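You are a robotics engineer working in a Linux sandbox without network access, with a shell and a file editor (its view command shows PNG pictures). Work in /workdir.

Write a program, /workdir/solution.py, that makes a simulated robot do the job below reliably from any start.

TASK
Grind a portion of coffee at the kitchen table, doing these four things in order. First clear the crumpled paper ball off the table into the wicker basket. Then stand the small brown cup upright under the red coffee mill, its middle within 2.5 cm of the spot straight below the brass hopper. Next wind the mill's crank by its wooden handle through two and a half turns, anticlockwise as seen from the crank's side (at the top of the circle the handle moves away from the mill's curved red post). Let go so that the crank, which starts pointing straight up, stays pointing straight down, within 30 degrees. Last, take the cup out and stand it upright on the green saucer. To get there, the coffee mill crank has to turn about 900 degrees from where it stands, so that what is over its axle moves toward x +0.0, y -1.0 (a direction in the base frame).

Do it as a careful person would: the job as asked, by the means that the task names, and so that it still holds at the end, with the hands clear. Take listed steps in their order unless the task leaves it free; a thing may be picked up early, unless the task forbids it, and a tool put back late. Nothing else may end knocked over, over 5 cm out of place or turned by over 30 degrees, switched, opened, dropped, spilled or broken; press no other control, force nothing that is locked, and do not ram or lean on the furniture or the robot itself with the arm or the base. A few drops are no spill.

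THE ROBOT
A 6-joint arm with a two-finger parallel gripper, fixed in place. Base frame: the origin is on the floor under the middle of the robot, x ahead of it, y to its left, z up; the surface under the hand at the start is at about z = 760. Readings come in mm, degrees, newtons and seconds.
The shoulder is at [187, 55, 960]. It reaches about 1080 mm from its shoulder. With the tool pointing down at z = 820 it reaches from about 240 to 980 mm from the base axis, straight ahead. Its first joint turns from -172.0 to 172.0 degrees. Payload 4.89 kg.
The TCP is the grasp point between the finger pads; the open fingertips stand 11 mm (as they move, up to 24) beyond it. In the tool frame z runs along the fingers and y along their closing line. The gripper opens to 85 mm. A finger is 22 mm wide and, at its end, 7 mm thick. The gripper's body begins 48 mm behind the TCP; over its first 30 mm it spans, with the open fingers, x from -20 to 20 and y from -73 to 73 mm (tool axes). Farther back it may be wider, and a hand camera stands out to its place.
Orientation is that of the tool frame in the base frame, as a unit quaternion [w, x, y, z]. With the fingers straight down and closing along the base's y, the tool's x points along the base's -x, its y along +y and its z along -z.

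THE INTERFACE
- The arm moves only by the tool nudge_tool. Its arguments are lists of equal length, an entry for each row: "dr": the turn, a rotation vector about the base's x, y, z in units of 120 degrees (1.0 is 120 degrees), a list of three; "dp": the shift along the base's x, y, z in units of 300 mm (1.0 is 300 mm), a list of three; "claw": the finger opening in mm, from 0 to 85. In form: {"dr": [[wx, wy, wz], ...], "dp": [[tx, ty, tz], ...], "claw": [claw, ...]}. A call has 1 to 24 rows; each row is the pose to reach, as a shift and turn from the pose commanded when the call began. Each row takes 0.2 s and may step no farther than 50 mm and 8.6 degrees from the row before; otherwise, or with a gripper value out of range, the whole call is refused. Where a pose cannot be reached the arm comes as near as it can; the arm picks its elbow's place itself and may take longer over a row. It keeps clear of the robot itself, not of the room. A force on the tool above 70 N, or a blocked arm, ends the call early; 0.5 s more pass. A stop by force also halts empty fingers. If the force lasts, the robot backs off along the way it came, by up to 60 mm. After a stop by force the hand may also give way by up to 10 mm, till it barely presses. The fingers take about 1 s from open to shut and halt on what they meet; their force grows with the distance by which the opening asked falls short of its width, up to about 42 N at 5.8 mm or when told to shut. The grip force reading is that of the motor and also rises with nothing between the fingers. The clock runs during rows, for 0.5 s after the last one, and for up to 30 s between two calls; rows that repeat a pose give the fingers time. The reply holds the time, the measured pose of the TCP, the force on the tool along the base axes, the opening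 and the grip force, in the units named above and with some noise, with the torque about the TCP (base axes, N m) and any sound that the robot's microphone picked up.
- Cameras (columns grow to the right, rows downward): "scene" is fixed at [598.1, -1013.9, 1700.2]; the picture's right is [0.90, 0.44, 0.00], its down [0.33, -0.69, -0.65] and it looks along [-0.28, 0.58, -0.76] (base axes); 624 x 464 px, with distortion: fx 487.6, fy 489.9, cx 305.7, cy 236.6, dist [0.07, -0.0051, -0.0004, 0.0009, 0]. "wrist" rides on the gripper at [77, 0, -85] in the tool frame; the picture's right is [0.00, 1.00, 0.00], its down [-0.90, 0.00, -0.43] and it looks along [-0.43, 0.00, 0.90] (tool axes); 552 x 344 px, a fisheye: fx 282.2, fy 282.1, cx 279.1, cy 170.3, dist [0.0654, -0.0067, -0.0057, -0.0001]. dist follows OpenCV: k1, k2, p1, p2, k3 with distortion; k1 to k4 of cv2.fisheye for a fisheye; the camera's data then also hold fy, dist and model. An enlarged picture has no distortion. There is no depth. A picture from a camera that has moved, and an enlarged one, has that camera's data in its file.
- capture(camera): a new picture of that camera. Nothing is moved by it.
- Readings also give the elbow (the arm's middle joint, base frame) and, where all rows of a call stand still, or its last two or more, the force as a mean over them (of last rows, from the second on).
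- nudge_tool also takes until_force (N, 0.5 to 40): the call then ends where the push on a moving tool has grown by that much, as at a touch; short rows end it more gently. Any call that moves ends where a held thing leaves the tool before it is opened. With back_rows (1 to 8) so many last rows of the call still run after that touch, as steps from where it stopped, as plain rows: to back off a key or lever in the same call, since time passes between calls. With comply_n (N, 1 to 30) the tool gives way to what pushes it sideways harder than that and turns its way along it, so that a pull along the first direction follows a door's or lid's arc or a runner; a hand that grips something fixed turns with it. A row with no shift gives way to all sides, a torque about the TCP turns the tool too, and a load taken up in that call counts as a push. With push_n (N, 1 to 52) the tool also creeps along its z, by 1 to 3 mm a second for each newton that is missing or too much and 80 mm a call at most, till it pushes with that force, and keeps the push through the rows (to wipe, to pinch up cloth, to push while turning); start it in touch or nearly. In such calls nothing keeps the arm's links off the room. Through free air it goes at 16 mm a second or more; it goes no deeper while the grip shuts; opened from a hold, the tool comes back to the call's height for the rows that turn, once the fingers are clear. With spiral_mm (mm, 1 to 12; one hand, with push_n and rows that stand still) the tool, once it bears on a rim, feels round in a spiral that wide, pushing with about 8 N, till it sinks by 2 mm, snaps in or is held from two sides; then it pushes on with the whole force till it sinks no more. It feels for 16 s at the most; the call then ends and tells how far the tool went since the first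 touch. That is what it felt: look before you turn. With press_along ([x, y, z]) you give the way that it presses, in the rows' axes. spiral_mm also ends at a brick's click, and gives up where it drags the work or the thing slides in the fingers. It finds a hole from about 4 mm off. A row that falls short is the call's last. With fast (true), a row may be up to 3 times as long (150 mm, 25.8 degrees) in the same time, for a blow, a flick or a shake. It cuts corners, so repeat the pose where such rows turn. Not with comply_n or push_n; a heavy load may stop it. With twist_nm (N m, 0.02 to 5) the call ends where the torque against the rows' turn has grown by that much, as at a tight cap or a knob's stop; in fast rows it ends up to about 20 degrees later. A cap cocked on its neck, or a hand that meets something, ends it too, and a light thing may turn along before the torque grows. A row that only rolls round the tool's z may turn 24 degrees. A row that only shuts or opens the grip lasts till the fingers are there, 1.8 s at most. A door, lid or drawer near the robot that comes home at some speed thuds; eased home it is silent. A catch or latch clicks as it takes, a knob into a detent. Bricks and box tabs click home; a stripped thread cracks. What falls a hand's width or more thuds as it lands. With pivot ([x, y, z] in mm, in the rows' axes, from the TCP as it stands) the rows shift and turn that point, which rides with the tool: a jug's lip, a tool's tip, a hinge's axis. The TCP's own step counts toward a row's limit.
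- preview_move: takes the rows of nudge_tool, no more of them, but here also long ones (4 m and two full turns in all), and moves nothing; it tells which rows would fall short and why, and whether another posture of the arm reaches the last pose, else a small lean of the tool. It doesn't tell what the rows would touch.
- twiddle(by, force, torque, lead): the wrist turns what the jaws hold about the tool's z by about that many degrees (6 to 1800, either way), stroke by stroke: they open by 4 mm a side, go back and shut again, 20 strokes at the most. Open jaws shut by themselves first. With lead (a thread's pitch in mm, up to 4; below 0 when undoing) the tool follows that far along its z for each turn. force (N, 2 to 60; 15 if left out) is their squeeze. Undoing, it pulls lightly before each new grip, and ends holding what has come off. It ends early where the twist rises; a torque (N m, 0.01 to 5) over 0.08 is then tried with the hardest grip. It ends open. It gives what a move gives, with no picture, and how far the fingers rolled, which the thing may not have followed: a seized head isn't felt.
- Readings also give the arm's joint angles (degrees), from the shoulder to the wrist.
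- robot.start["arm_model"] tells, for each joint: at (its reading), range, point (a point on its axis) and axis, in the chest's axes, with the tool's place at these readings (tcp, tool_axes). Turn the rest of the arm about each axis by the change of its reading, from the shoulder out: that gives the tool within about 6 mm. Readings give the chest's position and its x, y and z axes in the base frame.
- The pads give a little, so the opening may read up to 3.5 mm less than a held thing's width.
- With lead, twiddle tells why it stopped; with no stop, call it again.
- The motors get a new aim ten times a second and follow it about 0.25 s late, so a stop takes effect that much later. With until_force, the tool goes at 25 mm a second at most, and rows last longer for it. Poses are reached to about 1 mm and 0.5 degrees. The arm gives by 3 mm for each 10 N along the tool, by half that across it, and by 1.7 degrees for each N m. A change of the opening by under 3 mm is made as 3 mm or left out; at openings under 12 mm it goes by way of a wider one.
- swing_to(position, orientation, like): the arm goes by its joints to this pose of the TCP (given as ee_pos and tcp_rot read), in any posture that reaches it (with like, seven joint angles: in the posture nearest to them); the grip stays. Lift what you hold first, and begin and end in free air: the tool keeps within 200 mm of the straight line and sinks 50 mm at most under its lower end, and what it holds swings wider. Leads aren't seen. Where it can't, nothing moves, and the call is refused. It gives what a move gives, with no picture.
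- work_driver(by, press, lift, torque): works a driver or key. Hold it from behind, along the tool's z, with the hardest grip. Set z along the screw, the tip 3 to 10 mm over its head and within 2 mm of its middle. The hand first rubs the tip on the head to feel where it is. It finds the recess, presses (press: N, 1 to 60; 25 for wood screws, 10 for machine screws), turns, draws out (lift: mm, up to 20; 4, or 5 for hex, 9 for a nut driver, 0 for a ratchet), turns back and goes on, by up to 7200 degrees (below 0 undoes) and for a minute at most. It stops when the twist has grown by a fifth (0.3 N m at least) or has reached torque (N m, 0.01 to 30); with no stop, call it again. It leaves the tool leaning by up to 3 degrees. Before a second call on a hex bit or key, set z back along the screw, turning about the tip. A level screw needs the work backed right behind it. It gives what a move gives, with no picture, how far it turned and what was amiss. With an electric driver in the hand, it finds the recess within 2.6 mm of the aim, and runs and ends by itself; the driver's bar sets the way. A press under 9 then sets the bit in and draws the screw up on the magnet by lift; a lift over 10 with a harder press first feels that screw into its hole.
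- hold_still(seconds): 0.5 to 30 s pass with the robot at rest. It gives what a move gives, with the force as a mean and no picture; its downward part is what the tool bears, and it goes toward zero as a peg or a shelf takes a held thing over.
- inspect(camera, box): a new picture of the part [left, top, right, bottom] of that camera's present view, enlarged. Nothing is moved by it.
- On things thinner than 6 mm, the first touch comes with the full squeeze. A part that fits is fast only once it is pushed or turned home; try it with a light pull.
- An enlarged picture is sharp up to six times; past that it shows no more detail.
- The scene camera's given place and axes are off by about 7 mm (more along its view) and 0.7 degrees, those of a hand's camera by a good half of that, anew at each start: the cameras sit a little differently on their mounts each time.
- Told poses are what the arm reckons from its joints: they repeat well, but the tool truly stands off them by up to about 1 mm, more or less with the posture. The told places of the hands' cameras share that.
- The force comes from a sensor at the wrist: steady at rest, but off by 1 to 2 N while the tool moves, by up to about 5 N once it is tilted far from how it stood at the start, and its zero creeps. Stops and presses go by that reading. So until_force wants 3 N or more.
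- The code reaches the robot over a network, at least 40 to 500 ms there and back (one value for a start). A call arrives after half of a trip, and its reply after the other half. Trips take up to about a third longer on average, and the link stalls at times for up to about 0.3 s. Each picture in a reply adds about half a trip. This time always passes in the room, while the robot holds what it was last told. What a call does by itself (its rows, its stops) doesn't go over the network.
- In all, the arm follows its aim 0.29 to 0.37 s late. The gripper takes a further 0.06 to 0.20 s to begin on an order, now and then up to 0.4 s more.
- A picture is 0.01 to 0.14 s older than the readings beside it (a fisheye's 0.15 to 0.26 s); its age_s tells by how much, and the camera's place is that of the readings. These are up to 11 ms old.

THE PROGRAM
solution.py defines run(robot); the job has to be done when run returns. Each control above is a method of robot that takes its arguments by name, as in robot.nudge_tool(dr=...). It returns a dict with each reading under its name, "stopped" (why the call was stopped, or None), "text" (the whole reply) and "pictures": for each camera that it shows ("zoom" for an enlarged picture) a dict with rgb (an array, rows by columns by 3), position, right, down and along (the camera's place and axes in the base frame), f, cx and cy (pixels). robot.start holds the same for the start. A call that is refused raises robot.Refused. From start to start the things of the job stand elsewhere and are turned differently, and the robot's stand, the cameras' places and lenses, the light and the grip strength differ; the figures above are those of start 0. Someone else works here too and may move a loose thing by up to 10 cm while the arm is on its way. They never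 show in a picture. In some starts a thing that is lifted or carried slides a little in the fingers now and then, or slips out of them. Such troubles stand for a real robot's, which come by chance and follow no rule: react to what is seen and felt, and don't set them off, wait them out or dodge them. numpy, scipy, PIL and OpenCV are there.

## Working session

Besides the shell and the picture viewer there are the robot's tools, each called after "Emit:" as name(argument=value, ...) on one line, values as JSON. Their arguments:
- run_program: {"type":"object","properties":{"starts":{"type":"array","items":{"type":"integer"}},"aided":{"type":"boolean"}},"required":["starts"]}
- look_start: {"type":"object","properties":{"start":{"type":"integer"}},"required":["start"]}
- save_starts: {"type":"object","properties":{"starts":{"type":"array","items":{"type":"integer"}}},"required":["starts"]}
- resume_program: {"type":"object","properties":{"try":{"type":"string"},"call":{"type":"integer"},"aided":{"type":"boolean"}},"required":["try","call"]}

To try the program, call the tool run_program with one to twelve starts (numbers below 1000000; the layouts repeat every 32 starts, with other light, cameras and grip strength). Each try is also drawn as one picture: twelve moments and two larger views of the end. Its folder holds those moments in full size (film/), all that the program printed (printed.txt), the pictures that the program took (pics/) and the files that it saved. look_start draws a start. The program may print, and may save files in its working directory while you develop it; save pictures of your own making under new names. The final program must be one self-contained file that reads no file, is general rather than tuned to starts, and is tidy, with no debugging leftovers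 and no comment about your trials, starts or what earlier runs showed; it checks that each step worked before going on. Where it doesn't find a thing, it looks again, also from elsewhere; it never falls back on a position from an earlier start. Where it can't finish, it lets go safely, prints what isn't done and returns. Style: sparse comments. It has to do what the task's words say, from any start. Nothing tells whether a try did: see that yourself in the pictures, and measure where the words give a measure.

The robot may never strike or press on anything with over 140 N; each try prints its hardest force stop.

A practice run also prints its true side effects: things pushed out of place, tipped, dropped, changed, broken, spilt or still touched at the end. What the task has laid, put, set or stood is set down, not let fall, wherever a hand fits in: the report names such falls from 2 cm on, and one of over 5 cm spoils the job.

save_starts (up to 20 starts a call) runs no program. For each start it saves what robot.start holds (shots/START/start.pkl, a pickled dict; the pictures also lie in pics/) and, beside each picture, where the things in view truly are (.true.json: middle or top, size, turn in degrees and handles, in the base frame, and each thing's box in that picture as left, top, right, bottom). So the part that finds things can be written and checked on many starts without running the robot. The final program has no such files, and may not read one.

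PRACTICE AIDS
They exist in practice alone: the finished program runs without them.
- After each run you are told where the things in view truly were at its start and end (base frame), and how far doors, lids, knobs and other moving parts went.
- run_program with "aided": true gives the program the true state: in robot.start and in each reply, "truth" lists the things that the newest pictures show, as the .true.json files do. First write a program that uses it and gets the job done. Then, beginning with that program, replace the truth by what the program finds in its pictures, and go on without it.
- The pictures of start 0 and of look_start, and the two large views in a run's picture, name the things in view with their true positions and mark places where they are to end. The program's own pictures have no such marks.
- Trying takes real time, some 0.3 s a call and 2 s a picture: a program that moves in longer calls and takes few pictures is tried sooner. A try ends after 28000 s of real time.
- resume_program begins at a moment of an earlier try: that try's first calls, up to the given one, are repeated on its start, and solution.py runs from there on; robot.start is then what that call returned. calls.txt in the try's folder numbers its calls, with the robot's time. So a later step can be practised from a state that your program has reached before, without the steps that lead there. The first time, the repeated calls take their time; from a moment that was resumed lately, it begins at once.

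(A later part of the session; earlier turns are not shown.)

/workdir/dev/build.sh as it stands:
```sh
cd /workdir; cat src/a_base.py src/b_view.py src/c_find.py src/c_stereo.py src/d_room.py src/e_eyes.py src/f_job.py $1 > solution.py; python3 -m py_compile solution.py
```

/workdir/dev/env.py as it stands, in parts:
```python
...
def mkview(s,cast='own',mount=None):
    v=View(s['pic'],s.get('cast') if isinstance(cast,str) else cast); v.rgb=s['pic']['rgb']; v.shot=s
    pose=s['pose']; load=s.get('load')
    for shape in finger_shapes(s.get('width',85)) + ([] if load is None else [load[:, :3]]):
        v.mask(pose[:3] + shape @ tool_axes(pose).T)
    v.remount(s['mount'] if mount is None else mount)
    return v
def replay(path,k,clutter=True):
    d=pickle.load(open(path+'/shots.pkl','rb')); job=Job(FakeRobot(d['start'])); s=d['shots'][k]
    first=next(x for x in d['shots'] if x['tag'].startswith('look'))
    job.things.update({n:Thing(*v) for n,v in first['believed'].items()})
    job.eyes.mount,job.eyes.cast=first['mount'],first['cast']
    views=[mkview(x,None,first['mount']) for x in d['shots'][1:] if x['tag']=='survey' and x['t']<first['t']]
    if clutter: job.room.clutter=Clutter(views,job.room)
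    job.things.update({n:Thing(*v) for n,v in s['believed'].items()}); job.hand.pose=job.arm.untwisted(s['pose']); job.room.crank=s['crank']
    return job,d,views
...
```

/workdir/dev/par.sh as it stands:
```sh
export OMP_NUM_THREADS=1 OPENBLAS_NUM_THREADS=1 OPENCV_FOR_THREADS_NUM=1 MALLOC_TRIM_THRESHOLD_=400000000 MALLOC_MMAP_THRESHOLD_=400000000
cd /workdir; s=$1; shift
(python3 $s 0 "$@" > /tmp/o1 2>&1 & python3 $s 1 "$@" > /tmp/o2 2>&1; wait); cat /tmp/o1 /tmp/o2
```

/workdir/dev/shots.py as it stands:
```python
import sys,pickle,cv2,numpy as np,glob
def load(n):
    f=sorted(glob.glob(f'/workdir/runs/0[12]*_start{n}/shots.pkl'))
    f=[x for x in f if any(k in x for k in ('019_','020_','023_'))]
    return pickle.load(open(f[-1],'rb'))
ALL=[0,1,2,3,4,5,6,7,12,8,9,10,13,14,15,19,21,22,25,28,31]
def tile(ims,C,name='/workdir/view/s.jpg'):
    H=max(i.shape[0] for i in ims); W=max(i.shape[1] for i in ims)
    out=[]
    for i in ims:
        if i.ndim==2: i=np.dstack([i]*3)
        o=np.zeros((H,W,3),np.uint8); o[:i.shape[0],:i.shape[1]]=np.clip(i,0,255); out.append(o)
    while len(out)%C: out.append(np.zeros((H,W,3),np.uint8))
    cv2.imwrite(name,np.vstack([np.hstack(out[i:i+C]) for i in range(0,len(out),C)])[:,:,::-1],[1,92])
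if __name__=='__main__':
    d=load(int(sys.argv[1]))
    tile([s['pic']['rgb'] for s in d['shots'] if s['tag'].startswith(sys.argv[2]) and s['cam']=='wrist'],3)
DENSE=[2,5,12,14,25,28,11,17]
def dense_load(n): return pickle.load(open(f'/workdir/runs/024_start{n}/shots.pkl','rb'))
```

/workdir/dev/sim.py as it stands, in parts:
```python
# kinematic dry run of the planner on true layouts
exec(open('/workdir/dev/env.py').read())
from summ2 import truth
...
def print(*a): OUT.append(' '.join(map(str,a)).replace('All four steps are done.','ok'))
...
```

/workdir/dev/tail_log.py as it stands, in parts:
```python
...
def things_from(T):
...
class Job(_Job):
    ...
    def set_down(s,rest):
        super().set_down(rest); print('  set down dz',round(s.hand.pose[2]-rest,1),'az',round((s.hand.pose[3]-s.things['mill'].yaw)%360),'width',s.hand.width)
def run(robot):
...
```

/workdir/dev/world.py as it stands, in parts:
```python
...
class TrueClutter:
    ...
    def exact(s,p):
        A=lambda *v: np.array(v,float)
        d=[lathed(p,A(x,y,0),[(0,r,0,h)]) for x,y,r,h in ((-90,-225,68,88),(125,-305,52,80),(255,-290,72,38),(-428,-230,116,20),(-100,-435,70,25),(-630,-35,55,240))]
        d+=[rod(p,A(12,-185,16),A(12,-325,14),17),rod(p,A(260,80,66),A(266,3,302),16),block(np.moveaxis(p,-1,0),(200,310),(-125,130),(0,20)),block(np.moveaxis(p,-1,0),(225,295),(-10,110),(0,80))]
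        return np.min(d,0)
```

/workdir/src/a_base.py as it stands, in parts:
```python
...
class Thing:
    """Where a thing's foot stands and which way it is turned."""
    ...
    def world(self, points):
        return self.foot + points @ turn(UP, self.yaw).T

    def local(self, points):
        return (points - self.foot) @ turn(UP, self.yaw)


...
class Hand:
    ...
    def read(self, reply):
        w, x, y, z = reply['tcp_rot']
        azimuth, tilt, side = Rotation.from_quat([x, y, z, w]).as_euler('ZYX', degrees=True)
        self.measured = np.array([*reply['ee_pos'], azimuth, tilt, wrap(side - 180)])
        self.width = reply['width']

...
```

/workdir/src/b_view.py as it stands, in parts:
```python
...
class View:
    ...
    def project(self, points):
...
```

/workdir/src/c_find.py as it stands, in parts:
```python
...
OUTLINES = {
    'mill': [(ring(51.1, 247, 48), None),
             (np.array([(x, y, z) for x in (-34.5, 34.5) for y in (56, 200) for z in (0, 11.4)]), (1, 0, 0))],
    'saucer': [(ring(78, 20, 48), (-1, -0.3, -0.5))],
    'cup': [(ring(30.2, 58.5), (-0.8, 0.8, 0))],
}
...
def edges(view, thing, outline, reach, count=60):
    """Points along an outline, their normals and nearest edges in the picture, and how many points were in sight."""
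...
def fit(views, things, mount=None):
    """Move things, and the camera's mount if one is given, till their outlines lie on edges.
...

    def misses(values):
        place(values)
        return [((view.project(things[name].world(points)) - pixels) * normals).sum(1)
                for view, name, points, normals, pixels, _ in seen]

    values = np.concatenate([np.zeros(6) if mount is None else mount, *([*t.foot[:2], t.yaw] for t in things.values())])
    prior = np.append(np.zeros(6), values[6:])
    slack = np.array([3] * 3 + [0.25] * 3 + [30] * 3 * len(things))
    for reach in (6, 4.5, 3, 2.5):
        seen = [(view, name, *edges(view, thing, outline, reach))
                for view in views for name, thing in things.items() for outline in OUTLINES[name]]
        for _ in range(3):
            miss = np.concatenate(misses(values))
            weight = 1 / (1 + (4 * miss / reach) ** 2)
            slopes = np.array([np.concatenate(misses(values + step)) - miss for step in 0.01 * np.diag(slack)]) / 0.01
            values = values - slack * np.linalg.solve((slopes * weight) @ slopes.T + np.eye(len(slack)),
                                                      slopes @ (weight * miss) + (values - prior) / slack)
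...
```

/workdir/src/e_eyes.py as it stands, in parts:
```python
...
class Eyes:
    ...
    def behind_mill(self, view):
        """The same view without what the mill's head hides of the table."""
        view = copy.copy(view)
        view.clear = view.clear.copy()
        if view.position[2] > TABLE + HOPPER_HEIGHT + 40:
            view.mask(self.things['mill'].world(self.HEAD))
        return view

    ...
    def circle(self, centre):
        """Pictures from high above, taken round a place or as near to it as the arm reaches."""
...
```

Emit:
run_program(starts=[18,20,23,24,26,27], aided=true)

```text
start 18: the program ran to its end; ended at 427 s after 223 calls; force stops 0; side effects: none; picture: runs/030_start18/film.png
truly, at the start (base frame, mm): paper ball middle [152.0, -835.0, 778.0], turned -44.0 degrees; wicker basket middle [-12.0, -497.0, 812.0], turned -71.0 degrees; coffee cup middle [212.0, -508.0, 789.0], turned 99.0 degrees; spot under the coffee mill top [370.0, -545.0, 760.0], turned 0.0 degrees; coffee mill crank middle [450.0, -545.0, 963.0], turned to 0.0 degrees (shut 0.0, open 360.0); glass saucer middle [500.0, -700.0, 771.0], turned 0.0 degrees
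truly, at the end (base frame, mm): paper ball middle [-8.0, -537.0, 784.0], turned 145.0 degrees; wicker basket middle [-12.0, -497.0, 812.0], turned -71.0 degrees; coffee cup middle [501.0, -690.0, 796.0], turned 81.0 degrees; spot under the coffee mill top [370.0, -545.0, 760.0], turned 0.0 degrees; coffee mill crank middle [450.0, -543.0, 867.0], turned to 902.4 degrees (shut 0.0, open 360.0); glass saucer middle [500.0, -700.0, 771.0], turned 0.0 degrees
truly, parts that move: coffee mill crank turns from 0 (shut) to 360 (open) degrees: 0 at the start, 0 to 902.4 on the way, 902.4 at the end; nutcracker lever turns from 0 (shut) to 76 (open) degrees: 0 at the start, 0 to 0 on the way, 0 at the end; pastry press lever turns from 0 (shut) to 76 (open) degrees: 0 at the start, 0 to 0 on the way, 0 at the end

start 20: the program ran to its end; ended at 457 s after 225 calls; force stops 0; side effects: none; picture: runs/030_start20/film.png
truly, at the start (base frame, mm): paper ball middle [598.0, -656.0, 778.0], turned -36.0 degrees; wicker basket middle [232.0, -465.0, 812.0], turned 102.0 degrees; coffee cup middle [454.0, -314.0, 789.0], turned -128.0 degrees; spot under the coffee mill top [541.0, -230.0, 760.0], turned 45.0 degrees; coffee mill crank middle [598.0, -173.0, 963.0], turned to 0.0 degrees (shut 0.0, open 360.0); glass saucer middle [742.0, -247.0, 771.0], turned 45.0 degrees; nutcracker lever middle [700.0, -21.0, 950.0], turned to 0.0 degrees (shut 0.0, open 76.0); nutcracker middle [727.0, -48.0, 801.0], turned 45.0 degrees
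truly, at the end (base frame, mm): paper ball middle [235.0, -462.0, 784.0], turned -28.0 degrees; wicker basket middle [232.0, -465.0, 812.0], turned 102.0 degrees; coffee cup middle [736.0, -256.0, 796.0], turned -118.0 degrees; spot under the coffee mill top [541.0, -230.0, 760.0], turned 45.0 degrees; coffee mill crank middle [597.0, -173.0, 867.0], turned to 901.1 degrees (shut 0.0, open 360.0); glass saucer middle [742.0, -247.0, 771.0], turned 45.0 degrees; nutcracker lever middle [700.0, -21.0, 950.0], turned to 0.0 degrees (shut 0.0, open 76.0); nutcracker middle [727.0, -48.0, 801.0], turned 45.0 degrees
truly, parts that move: coffee mill crank turns from 0 (shut) to 360 (open) degrees: 0 at the start, 0 to 901.1 on the way, 901.1 at the end; nutcracker lever turns from 0 (shut) to 76 (open) degrees: 0 at the start, 0 to 0 on the way, 0 at the end; pastry press lever turns from 0 (shut) to 76 (open) degrees: 0 at the start, 0 to 0 on the way, 0 at the end

start 23: the program ran to its end; ended at 527 s after 238 calls; force stops 0; side effects: none; picture: runs/030_start23/film.png
truly, at the start (base frame, mm): paper ball middle [576.0, 596.0, 778.0], turned -49.0 degrees; wicker basket middle [472.0, 274.0, 812.0], turned -143.0 degrees; coffee cup middle [388.0, 537.0, 789.0], turned -26.0 degrees; spot under the coffee mill top [265.0, 576.0, 760.0], turned 135.0 degrees; coffee mill crank middle [209.0, 633.0, 963.0], turned to 0.0 degrees (shut 0.0, open 360.0); glass saucer middle [283.0, 778.0, 771.0], turned 135.0 degrees; nutcracker lever middle [57.0, 735.0, 950.0], turned to 0.0 degrees (shut 0.0, open 76.0); pastry press lever middle [-130.0, 888.0, 943.0], turned to 0.0 degrees (shut 0.0, open 76.0)
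truly, at the end (base frame, mm): paper ball middle [471.0, 282.0, 784.0], turned -52.0 degrees; wicker basket middle [472.0, 274.0, 812.0], turned -143.0 degrees; coffee cup middle [292.0, 779.0, 796.0], turned 6.0 degrees; spot under the coffee mill top [265.0, 576.0, 760.0], turned 135.0 degrees; coffee mill crank middle [207.0, 632.0, 867.0], turned to 901.9 degrees (shut 0.0, open 360.0); glass saucer middle [283.0, 778.0, 771.0], turned 135.0 degrees; nutcracker lever middle [57.0, 735.0, 950.0], turned to 0.0 degrees (shut 0.0, open 76.0); pastry press lever middle [-130.0, 888.0, 943.0], turned to 0.0 degrees (shut 0.0, open 76.0)
truly, parts that move: coffee mill crank turns from 0 (shut) to 360 (open) degrees: 0 at the start, 0 to 901.9 on the way, 901.9 at the end; nutcracker lever turns from 0 (shut) to 76 (open) degrees: 0 at the start, 0 to 0 on the way, 0 at the end; pastry press lever turns from 0 (shut) to 76 (open) degrees: 0 at the start, 0 to 0 on the way, 0 at the end
 465.4 trouble: the cup has moved

start 24: the program ran to its end; ended at 529 s after 264 calls; force stops 0; side effects: none; picture: runs/030_start24/film.png
truly, at the start (base frame, mm): paper ball middle [912.0, -34.0, 778.0], turned 17.0 degrees; wicker basket middle [610.0, -148.0, 812.0], turned 90.0 degrees; coffee cup middle [662.0, 90.0, 789.0], turned 103.0 degrees; spot under the coffee mill top [595.0, 220.0, 760.0], turned 90.0 degrees; coffee mill crank middle [595.0, 300.0, 963.0], turned to 0.0 degrees (shut 0.0, open 360.0); glass saucer middle [750.0, 350.0, 771.0], turned 90.0 degrees; nutcracker lever middle [560.0, 480.0, 950.0], turned to 0.0 degrees (shut 0.0, open 76.0); nutcracker middle [597.0, 480.0, 801.0], turned 90.0 degrees
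truly, at the end (base frame, mm): paper ball middle [640.0, -174.0, 784.0], turned 14.0 degrees; wicker basket middle [610.0, -148.0, 812.0], turned 90.0 degrees; coffee cup middle [744.0, 357.0, 796.0], turned 127.0 degrees; spot under the coffee mill top [595.0, 220.0, 760.0], turned 90.0 degrees; coffee mill crank middle [593.0, 300.0, 867.0], turned to 902.2 degrees (shut 0.0, open 360.0); glass saucer middle [750.0, 350.0, 771.0], turned 90.0 degrees; nutcracker lever middle [560.0, 480.0, 950.0], turned to 0.0 degrees (shut 0.0, open 76.0); nutcracker middle [597.0, 480.0, 801.0], turned 90.0 degrees
truly, parts that move: coffee mill crank turns from 0 (shut) to 360 (open) degrees: 0 at the start, -0.1 to 902.2 on the way, 902.2 at the end; nutcracker lever turns from 0 (shut) to 76 (open) degrees: 0 at the start, 0 to 0 on the way, 0 at the end; pastry press lever turns from 0 (shut) to 76 (open) degrees: 0 at the start, 0 to 0 on the way, 0 at the end

start 26: the program ran to its end; ended at 451 s after 232 calls; force stops 0; side effects: none; picture: runs/030_start26/film.png
truly, at the start (base frame, mm): paper ball middle [793.0, 221.0, 778.0], turned 28.0 degrees; wicker basket middle [381.0, 68.0, 812.0], turned 65.0 degrees; coffee cup middle [330.0, 329.0, 789.0], turned 149.0 degrees; spot under the coffee mill top [445.0, 470.0, 760.0], turned 90.0 degrees; coffee mill crank middle [445.0, 550.0, 963.0], turned to 0.0 degrees (shut 0.0, open 360.0); glass saucer middle [600.0, 600.0, 771.0], turned 90.0 degrees; kitchen roll middle [480.0, -160.0, 880.0], turned 90.0 degrees; glass plate middle [675.0, 42.0, 770.0], turned 90.0 degrees
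truly, at the end (base frame, mm): paper ball middle [376.0, 15.0, 792.0], turned 173.0 degrees; wicker basket middle [381.0, 68.0, 812.0], turned 65.0 degrees; coffee cup middle [593.0, 606.0, 796.0], turned 137.0 degrees; spot under the coffee mill top [445.0, 470.0, 760.0], turned 90.0 degrees; coffee mill crank middle [443.0, 550.0, 867.0], turned to 902.3 degrees (shut 0.0, open 360.0); glass saucer middle [600.0, 600.0, 771.0], turned 90.0 degrees; kitchen roll middle [480.0, -160.0, 880.0], turned 90.0 degrees; glass plate middle [675.0, 42.0, 770.0], turned 90.0 degrees
truly, parts that move: coffee mill crank turns from 0 (shut) to 360 (open) degrees: 0 at the start, -0.1 to 902.3 on the way, 902.3 at the end; nutcracker lever turns from 0 (shut) to 76 (open) degrees: 0 at the start, 0 to 0 on the way, 0 at the end; pastry press lever turns from 0 (shut) to 76 (open) degrees: 0 at the start, 0 to 0 on the way, 0 at the end

start 27: the program ran to its end; ended at 438 s after 225 calls; force stops 0; side effects: none; picture: runs/030_start27/film.png
truly, at the start (base frame, mm): paper ball middle [886.0, -12.0, 778.0], turned -78.0 degrees; wicker basket middle [499.0, -199.0, 812.0], turned 94.0 degrees; coffee cup middle [512.0, 17.0, 789.0], turned 138.0 degrees; spot under the coffee mill top [595.0, 220.0, 760.0], turned 90.0 degrees; coffee mill crank middle [595.0, 300.0, 963.0], turned to 0.0 degrees (shut 0.0, open 360.0); glass saucer middle [750.0, 350.0, 771.0], turned 90.0 degrees; nutcracker lever middle [560.0, 480.0, 950.0], turned to 0.0 degrees (shut 0.0, open 76.0); pastry press lever middle [536.0, 720.0, 943.0], turned to 0.0 degrees (shut 0.0, open 76.0)
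truly, at the end (base frame, mm): paper ball middle [495.0, -164.0, 784.0], turned -95.0 degrees; wicker basket middle [499.0, -199.0, 812.0], turned 94.0 degrees; coffee cup middle [742.0, 357.0, 796.0], turned 132.0 degrees; spot under the coffee mill top [595.0, 220.0, 760.0], turned 90.0 degrees; coffee mill crank middle [594.0, 300.0, 867.0], turned to 901.5 degrees (shut 0.0, open 360.0); glass saucer middle [750.0, 350.0, 771.0], turned 90.0 degrees; nutcracker lever middle [560.0, 480.0, 950.0], turned to 0.0 degrees (shut 0.0, open 76.0); pastry press lever middle [536.0, 720.0, 943.0], turned to 0.0 degrees (shut 0.0, open 76.0)
truly, parts that move: coffee mill crank turns from 0 (shut) to 360 (open) degrees: 0 at the start, 0 to 901.5 on the way, 901.5 at the end; nutcracker lever turns from 0 (shut) to 76 (open) degrees: 0 at the start, 0 to 0 on the way, 0 at the end; pastry press lever turns from 0 (shut) to 76 (open) degrees: 0 at the start, 0 to 0 on the way, 0 at the end
```

```bash
cd /workdir; grep -h BIG runs/030_*/log.txt; grep -B6 -A6 trouble runs/030_start23/log.txt; for n in 18 20 23 24 26 27; do echo $n $(grep -E "take|set down" runs/030_start$n/log.txt | awk '{$1="";print}' | sed 's/take //; s/set down /->/; s/tilt /t/; s/width /w/; s/delta /d/; s/az /az/' | tr '\n' ';'); done; grep -h "crank " runs/030_*/log.txt | awk '{print $3,$5,$7,$9}' | tr '\n' ';'; grep -h "survey cpu" runs/030_*/log.txt
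```

```text
 459.1       fit {'cup': np.float64(0.98)} 
 459.1 look cup True at [-100.  -40.    0.] err [ 1.3 -0.3  0. ] yaw -5 tilt 0 shot 36
 465.4       fit {'cup': np.float64(0.33)} 
 465.4       match cup 1 score 1.08
 465.4       fit {'cup': np.float64(0.33)} 
 465.4 confirm cup at [-100.  -40.    0.] err [ 1.3 -0.3  0. ] yaw -5 tilt 0 shot 37
 465.4 trouble: the cup has moved
 477.0       fit {'saucer': np.float64(1.0)} 
 477.0 look saucer True at [ 130. -155.    0.] err [-0.1  0.3  0. ] yaw -130 tilt 0 shot 38
 482.5       fit {'cup': np.float64(1.0)} 
 482.5 look cup True at [-100.  -39.    0.] err [ 1.3 -0.5  0. ] yaw -5 tilt 0 shot 39
 487.1 confirm cup at [-100.  -39.    0.] err [ 1.3 -0.5  0. ] yaw -5 tilt 0 shot 39
 492.9   take cup az 226 tilt 12.0 delta 18 width 65.2
18 ball az168 t0.0 d168 w34.7; ->dz 1.5 az360 w34.7; cup az243 t53.0 d144 w59.7; ->dz 0.2 az225 w59.7; cup az225 t53.0 d144 w59.3; ->dz 0.1 az225 w59.3; cup az243 t12.0 d162 w65.1; ->dz -0.4 az243 w65.1;
20 ball az183 t0.0 d-132 w42.3; ->dz -0.2 az183 w42.3; cup az199 t53.0 d12 w59.1; ->dz 0.0 az223 w59.1; cup az217 t53.0 d6 w58.9; ->dz -0.3 az206 w58.9; cup az218 t12.0 d18 w65.1; ->dz 1.2 az218 w65.1;
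23 ball az177 t12.0 d-48 w36.0; ->dz -1.2 az165 w35.6; cup az196 t53.0 d0 w59.2; ->dz 8.8 az220 w60.3; cup az220 t53.0 d0 w58.8; ->dz 0.5 az221 w58.4; cup az221 t53.0 d0 w59.2; ->dz 0.1 az208 w59.2; cup az226 t12.0 d18 w65.2; ->dz -0.8 az244 w65.2;
24 ball az210 t0.0 d-60 w43.2; ->dz 0.4 az210 w42.3; cup az221 t0.0 d-156 w63.9; ->dz 0.4 az233 w63.9; cup az221 t53.0 d-168 w59.2; ->dz 0.1 az221 w59.2; cup az227 t53.0 d-162 w59.2; ->dz 0.3 az239 w59.2; cup az245 t12.0 d-156 w63.9; ->dz -0.4 az245 w63.9;
26 ball az6 t0.0 d96 w33.6; ->dz -0.5 az90 w33.6; cup az261 t53.0 d-156 w59.5; ->dz 0.2 az225 w59.2; cup az219 t53.0 d-162 w59.2; ->dz 0.8 az237 w59.2; cup az243 t12.0 d-156 w65.3; ->dz -1.0 az249 w65.3;
27 ball az174 t0.0 d-96 w34.9; ->dz -0.2 az150 w34.9; cup az51 t0.0 d0 w62.7; ->dz 0.2 az51 w62.7; cup az225 t53.0 d174 w59.2; ->dz 0.5 az225 w59.2; cup az219 t53.0 d168 w58.8; ->dz 0.9 az219 w58.8; cup az219 t25.0 d168 w63.2; ->dz -0.8 az213 w63.2;
187.0 0.17 900.0 902.4;186.0 0.17 900.0 902.4;185.0 0.27 900.0 901.1;185.0 0.25 900.0 901.1;185.0 0.22 900.0 901.9;185.0 0.20 900.0 901.9;186.0 0.23 900.0 902.2;185.0 0.23 900.0 902.2;186.0 0.26 900.0 902.3;185.0 0.25 900.0 902.3;186.0 0.19 900.0 901.5;185.0 0.22 900.0 901.5;  64.6 survey cpu 41.7 shots 19
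 111.2 survey cpu 53.0 shots 25
  86.6 survey cpu 41.3 shots 19
 141.8 survey cpu 67.2 shots 31
 102.5 survey cpu 60.0 shots 25
  65.0 survey cpu 39.0 shots 19
```

```bash
cd /workdir && cat > /tmp/t.py <<'E'
exec(open('/workdir/dev/env.py').read())
ims=[]
for run_,k,name in (('030_start23',37,'cup'),('030_start23',36,'cup')):
    job,d,_=replay('runs/'+run_,k,False); s=d['shots'][k]; v=job.eyes.behind_mill(mkview(s)); T=things_from(s['truth'])
    im=(v.rgb*(0.55+0.45*v.clear[...,None])).astype(np.uint8).copy()
    for p in v.project(T[name].world(OUTLINES[name][0][0])): cv2.circle(im,tuple(int(x) for x in p),1,(255,0,0),-1)
    t=Thing(s['believed'][name][0]); print(fit([v],{name:t}),t.foot-T[name].foot)
    for p in edges(v,t,OUTLINES[name][0],2.5)[2]: cv2.circle(im,tuple(int(x) for x in p),1,(0,255,0),-1)
    ims.append(im)
tile(ims,2)
E
python3 /tmp/t.py; grep -v "^ *[0-9.]*       " runs/030_start23/log.txt | sed -n 12,26p
```

```text
(array([0., 0., 0., 0., 0., 0.]), {'cup': np.float64(0.3333333333333333)}) [ 1.42 -0.39  0.  ]
(array([0., 0., 0., 0., 0., 0.]), {'cup': np.float64(0.9833333333333333)}) [ 1.32 -0.34  0.  ]
 158.1   set down dz -1.2 az 165 width 35.6
 168.4 look basket True at [-359.   69.    0.] err [-2.2 -0.3  0. ] yaw 143 tilt 0 shot 23
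 172.8 look ball True at [-355.   62.    9.] err [ 0.7 -0.1  3. ] yaw 40 tilt 0 shot 24
 177.8 look cup True at [-106.  -56.    0.] err [ 1.7 -0.9  0. ] yaw -3 tilt 0 shot 25
 183.4 confirm cup at [-106.  -56.    0.] err [ 1.7 -0.9  0. ] yaw -3 tilt 0 shot 26
 190.0   take cup az 196 tilt 53.0 delta 0 width 59.2
 198.6   set down dz 8.8 az 220 width 60.3
 205.5 look cup True at [-10.  -8.   0.] err [ 2.6 -0.2  0. ] yaw -4 tilt 0 shot 27
 209.4 confirm cup at [-10.  -8.   0.] err [ 2.5 -0.2  0. ] yaw -4 tilt 0 shot 28
 215.9   take cup az 220 tilt 53.0 delta 0 width 58.8
 222.0   set down dz 0.5 az 221 width 58.4
 228.9 look cup True at [-0. -0.  0.] err [ 3.5 -0.4  0. ] yaw -3 tilt 0 shot 29
 412.1 look saucer True at [ 130. -155.    0.] err [0.2 0.3 0. ] yaw -130 tilt 0 shot 32
 418.8 look cup True at [1. 2. 0.] err [ 1.5 -1.4  0. ] yaw -3 tilt 0 shot 33
 429.9 confirm cup at [1. 2. 0.] err [ 1.3 -1.2  0. ] yaw -3 tilt 0 shot 34
```

View /workdir/view/s.jpg

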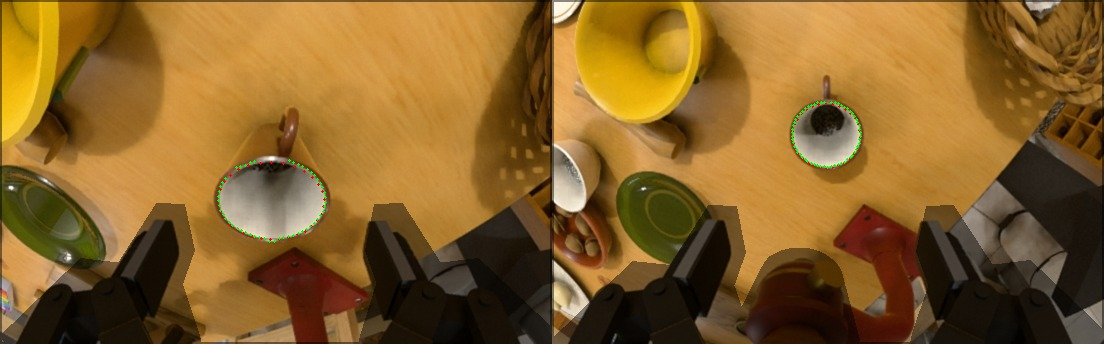

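```bash
cd /workdir && cat > /tmp/t.py <<'E'
exec(open('/workdir/dev/env.py').read())
job,d,_=replay('runs/030_start23',37,False); s=d['shots'][37]; v=job.eyes.behind_mill(mkview(s)); T=things_from(s['truth'])
_e=edges
def edges(view,thing,outline,reach):
    r=_e(view,thing,outline,reach); m=((view.project(thing.world(r[0]))-r[2])*r[1]).sum(1); print(reach,thing.foot-T['cup'].foot,thing.yaw,len(r[0]),r[3],np.round(np.percentile(m,[5,25,50,75,95]),2)); return r
t=Thing(s['believed']['cup'][0]); print(fit([v],{'cup':t}),t.foot-T['cup'].foot,t.yaw)
E
python3 /tmp/t.py
```

```text
6 [ 1.32 -0.34  0.  ] 0.0 60 60 [-2.66 -0.71 -0.22 -0.15  0.01]
4.5 [ 1.64 -0.34  0.  ] -13.778698548285949 60 60 [-2.38 -0.55 -0.33 -0.15  0.08]
3 [ 1.64 -0.37  0.  ] -15.028919290191885 60 60 [-2.37 -0.51 -0.29 -0.09  0.06]
2.5 [ 1.54 -0.38  0.  ] -13.014495786095088 51 60 [-0.92 -0.42 -0.22 -0.09  0.01]
(array([0., 0., 0., 0., 0., 0.]), {'cup': np.float64(0.3333333333333333)}) [ 1.42 -0.39  0.  ] 4.2976214891675095
```

```bash
cd /workdir && python3 - <<'E'
p='src/c_find.py'; s=open(p).read()
s=s.replace("slack = np.array([3] * 3 + [0.25] * 3 + [30] * 3 * len(things))","slack = np.concatenate([[3] * 3, [0.25] * 3, *([30, 30, 30 if name == 'mill' else 0.01] for name in things)])")
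s=s.replace("for reach in (6, 4.5, 3, 2.5):","for reach in (6, 4, 2.5):")
open(p,'w').write(s)
E
python3 /tmp/t.py | tail -1
cat > dev/stray.py <<'E'
exec(open('/workdir/dev/env.py').read())
half=int(sys.argv[1]); runs=[r for pat in sys.argv[2:] for r in sorted(glob.glob(f'runs/{pat}')) if os.path.exists(r+'/shots.pkl')]
from scipy.cluster.hierarchy import fclusterdata
for r in runs[half::2]:
    d=pickle.load(open(r+'/shots.pkl','rb'))
    if d.get('clutter') is None: continue
    first=next(x for x in d['shots'] if x['tag'].startswith('look')); m=Thing(*first['believed']['mill'])
    P=m.local(d['clutter']); ex=TrueClutter.exact(None,P*[1,1,0]+[0,0,10])
    lever=(np.abs(P[:,0]-260)<30)&(np.abs(P[:,1])<40)
    S=P[(ex>22)&(P[:,0]>-560)&(P[:,0]<200)&(P[:,1]>-400)]
    out=''
    if len(S)>1:
        c=fclusterdata(S,25,'distance')
        out=' '.join(f'{np.round(S[c==k].mean(0)).astype(int)}x{(c==k).sum()}' for k in np.unique(c))
    print(r[5:],'lever',int(P[lever,2].max()) if lever.any() else None,(P[lever,2]>250).sum(),out)
E
sh dev/par.sh dev/stray.py '02[56]*' '030*'
```

```text
(array([0., 0., 0., 0., 0., 0.]), {'cup': np.float64(0.8333333333333334)}) [ 1.68 -0.4   0.  ] -2.149540032004507e-07
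025_start0 lever 383 70 [-106  192  288]x6 [-97  62  19]x10 [ -90 -316   53]x5 [ 173 -232   19]x18 [   3 -134   19]x5 [  39 -155   20]x10
026_start16 lever 382 72 [ 174 -232   19]x18 [160 -69  19]x5 [  43 -155   20]x14
030_start18 lever 383 30 [ 173 -231   19]x16 [113 -70  19]x4 [  40 -154   20]x18
030_start23 lever 383 46 [ 99 406  34]x4 [ 177 -231   19]x16 [  41 -157   19]x7 [175 -74  19]x1
030_start26 lever 381 58 [102 382  21]x15 [  43 -153   21]x17 [ 172 -230   21]x4
026_start0 lever 384 66 [ 174 -232   19]x21 [ 77 -89  27]x6 [  41 -150   23]x13
030_start20 lever 383 42 [100 387  26]x39 [-219 -334   33]x4 [ 181 -228   19]x17 [ -57 -117   19]x5 [  42 -157   19]x18 [101 -74  20]x14
030_start24 lever 381 60 [-529   39   28]x7 [ 174 -231   20]x30 [  41 -153   23]x6 [150 -72  20]x21
030_start27 lever 382 37 [ 177 -230   18]x17 [  14 -119   32]x6 [  41 -154   20]x13
```

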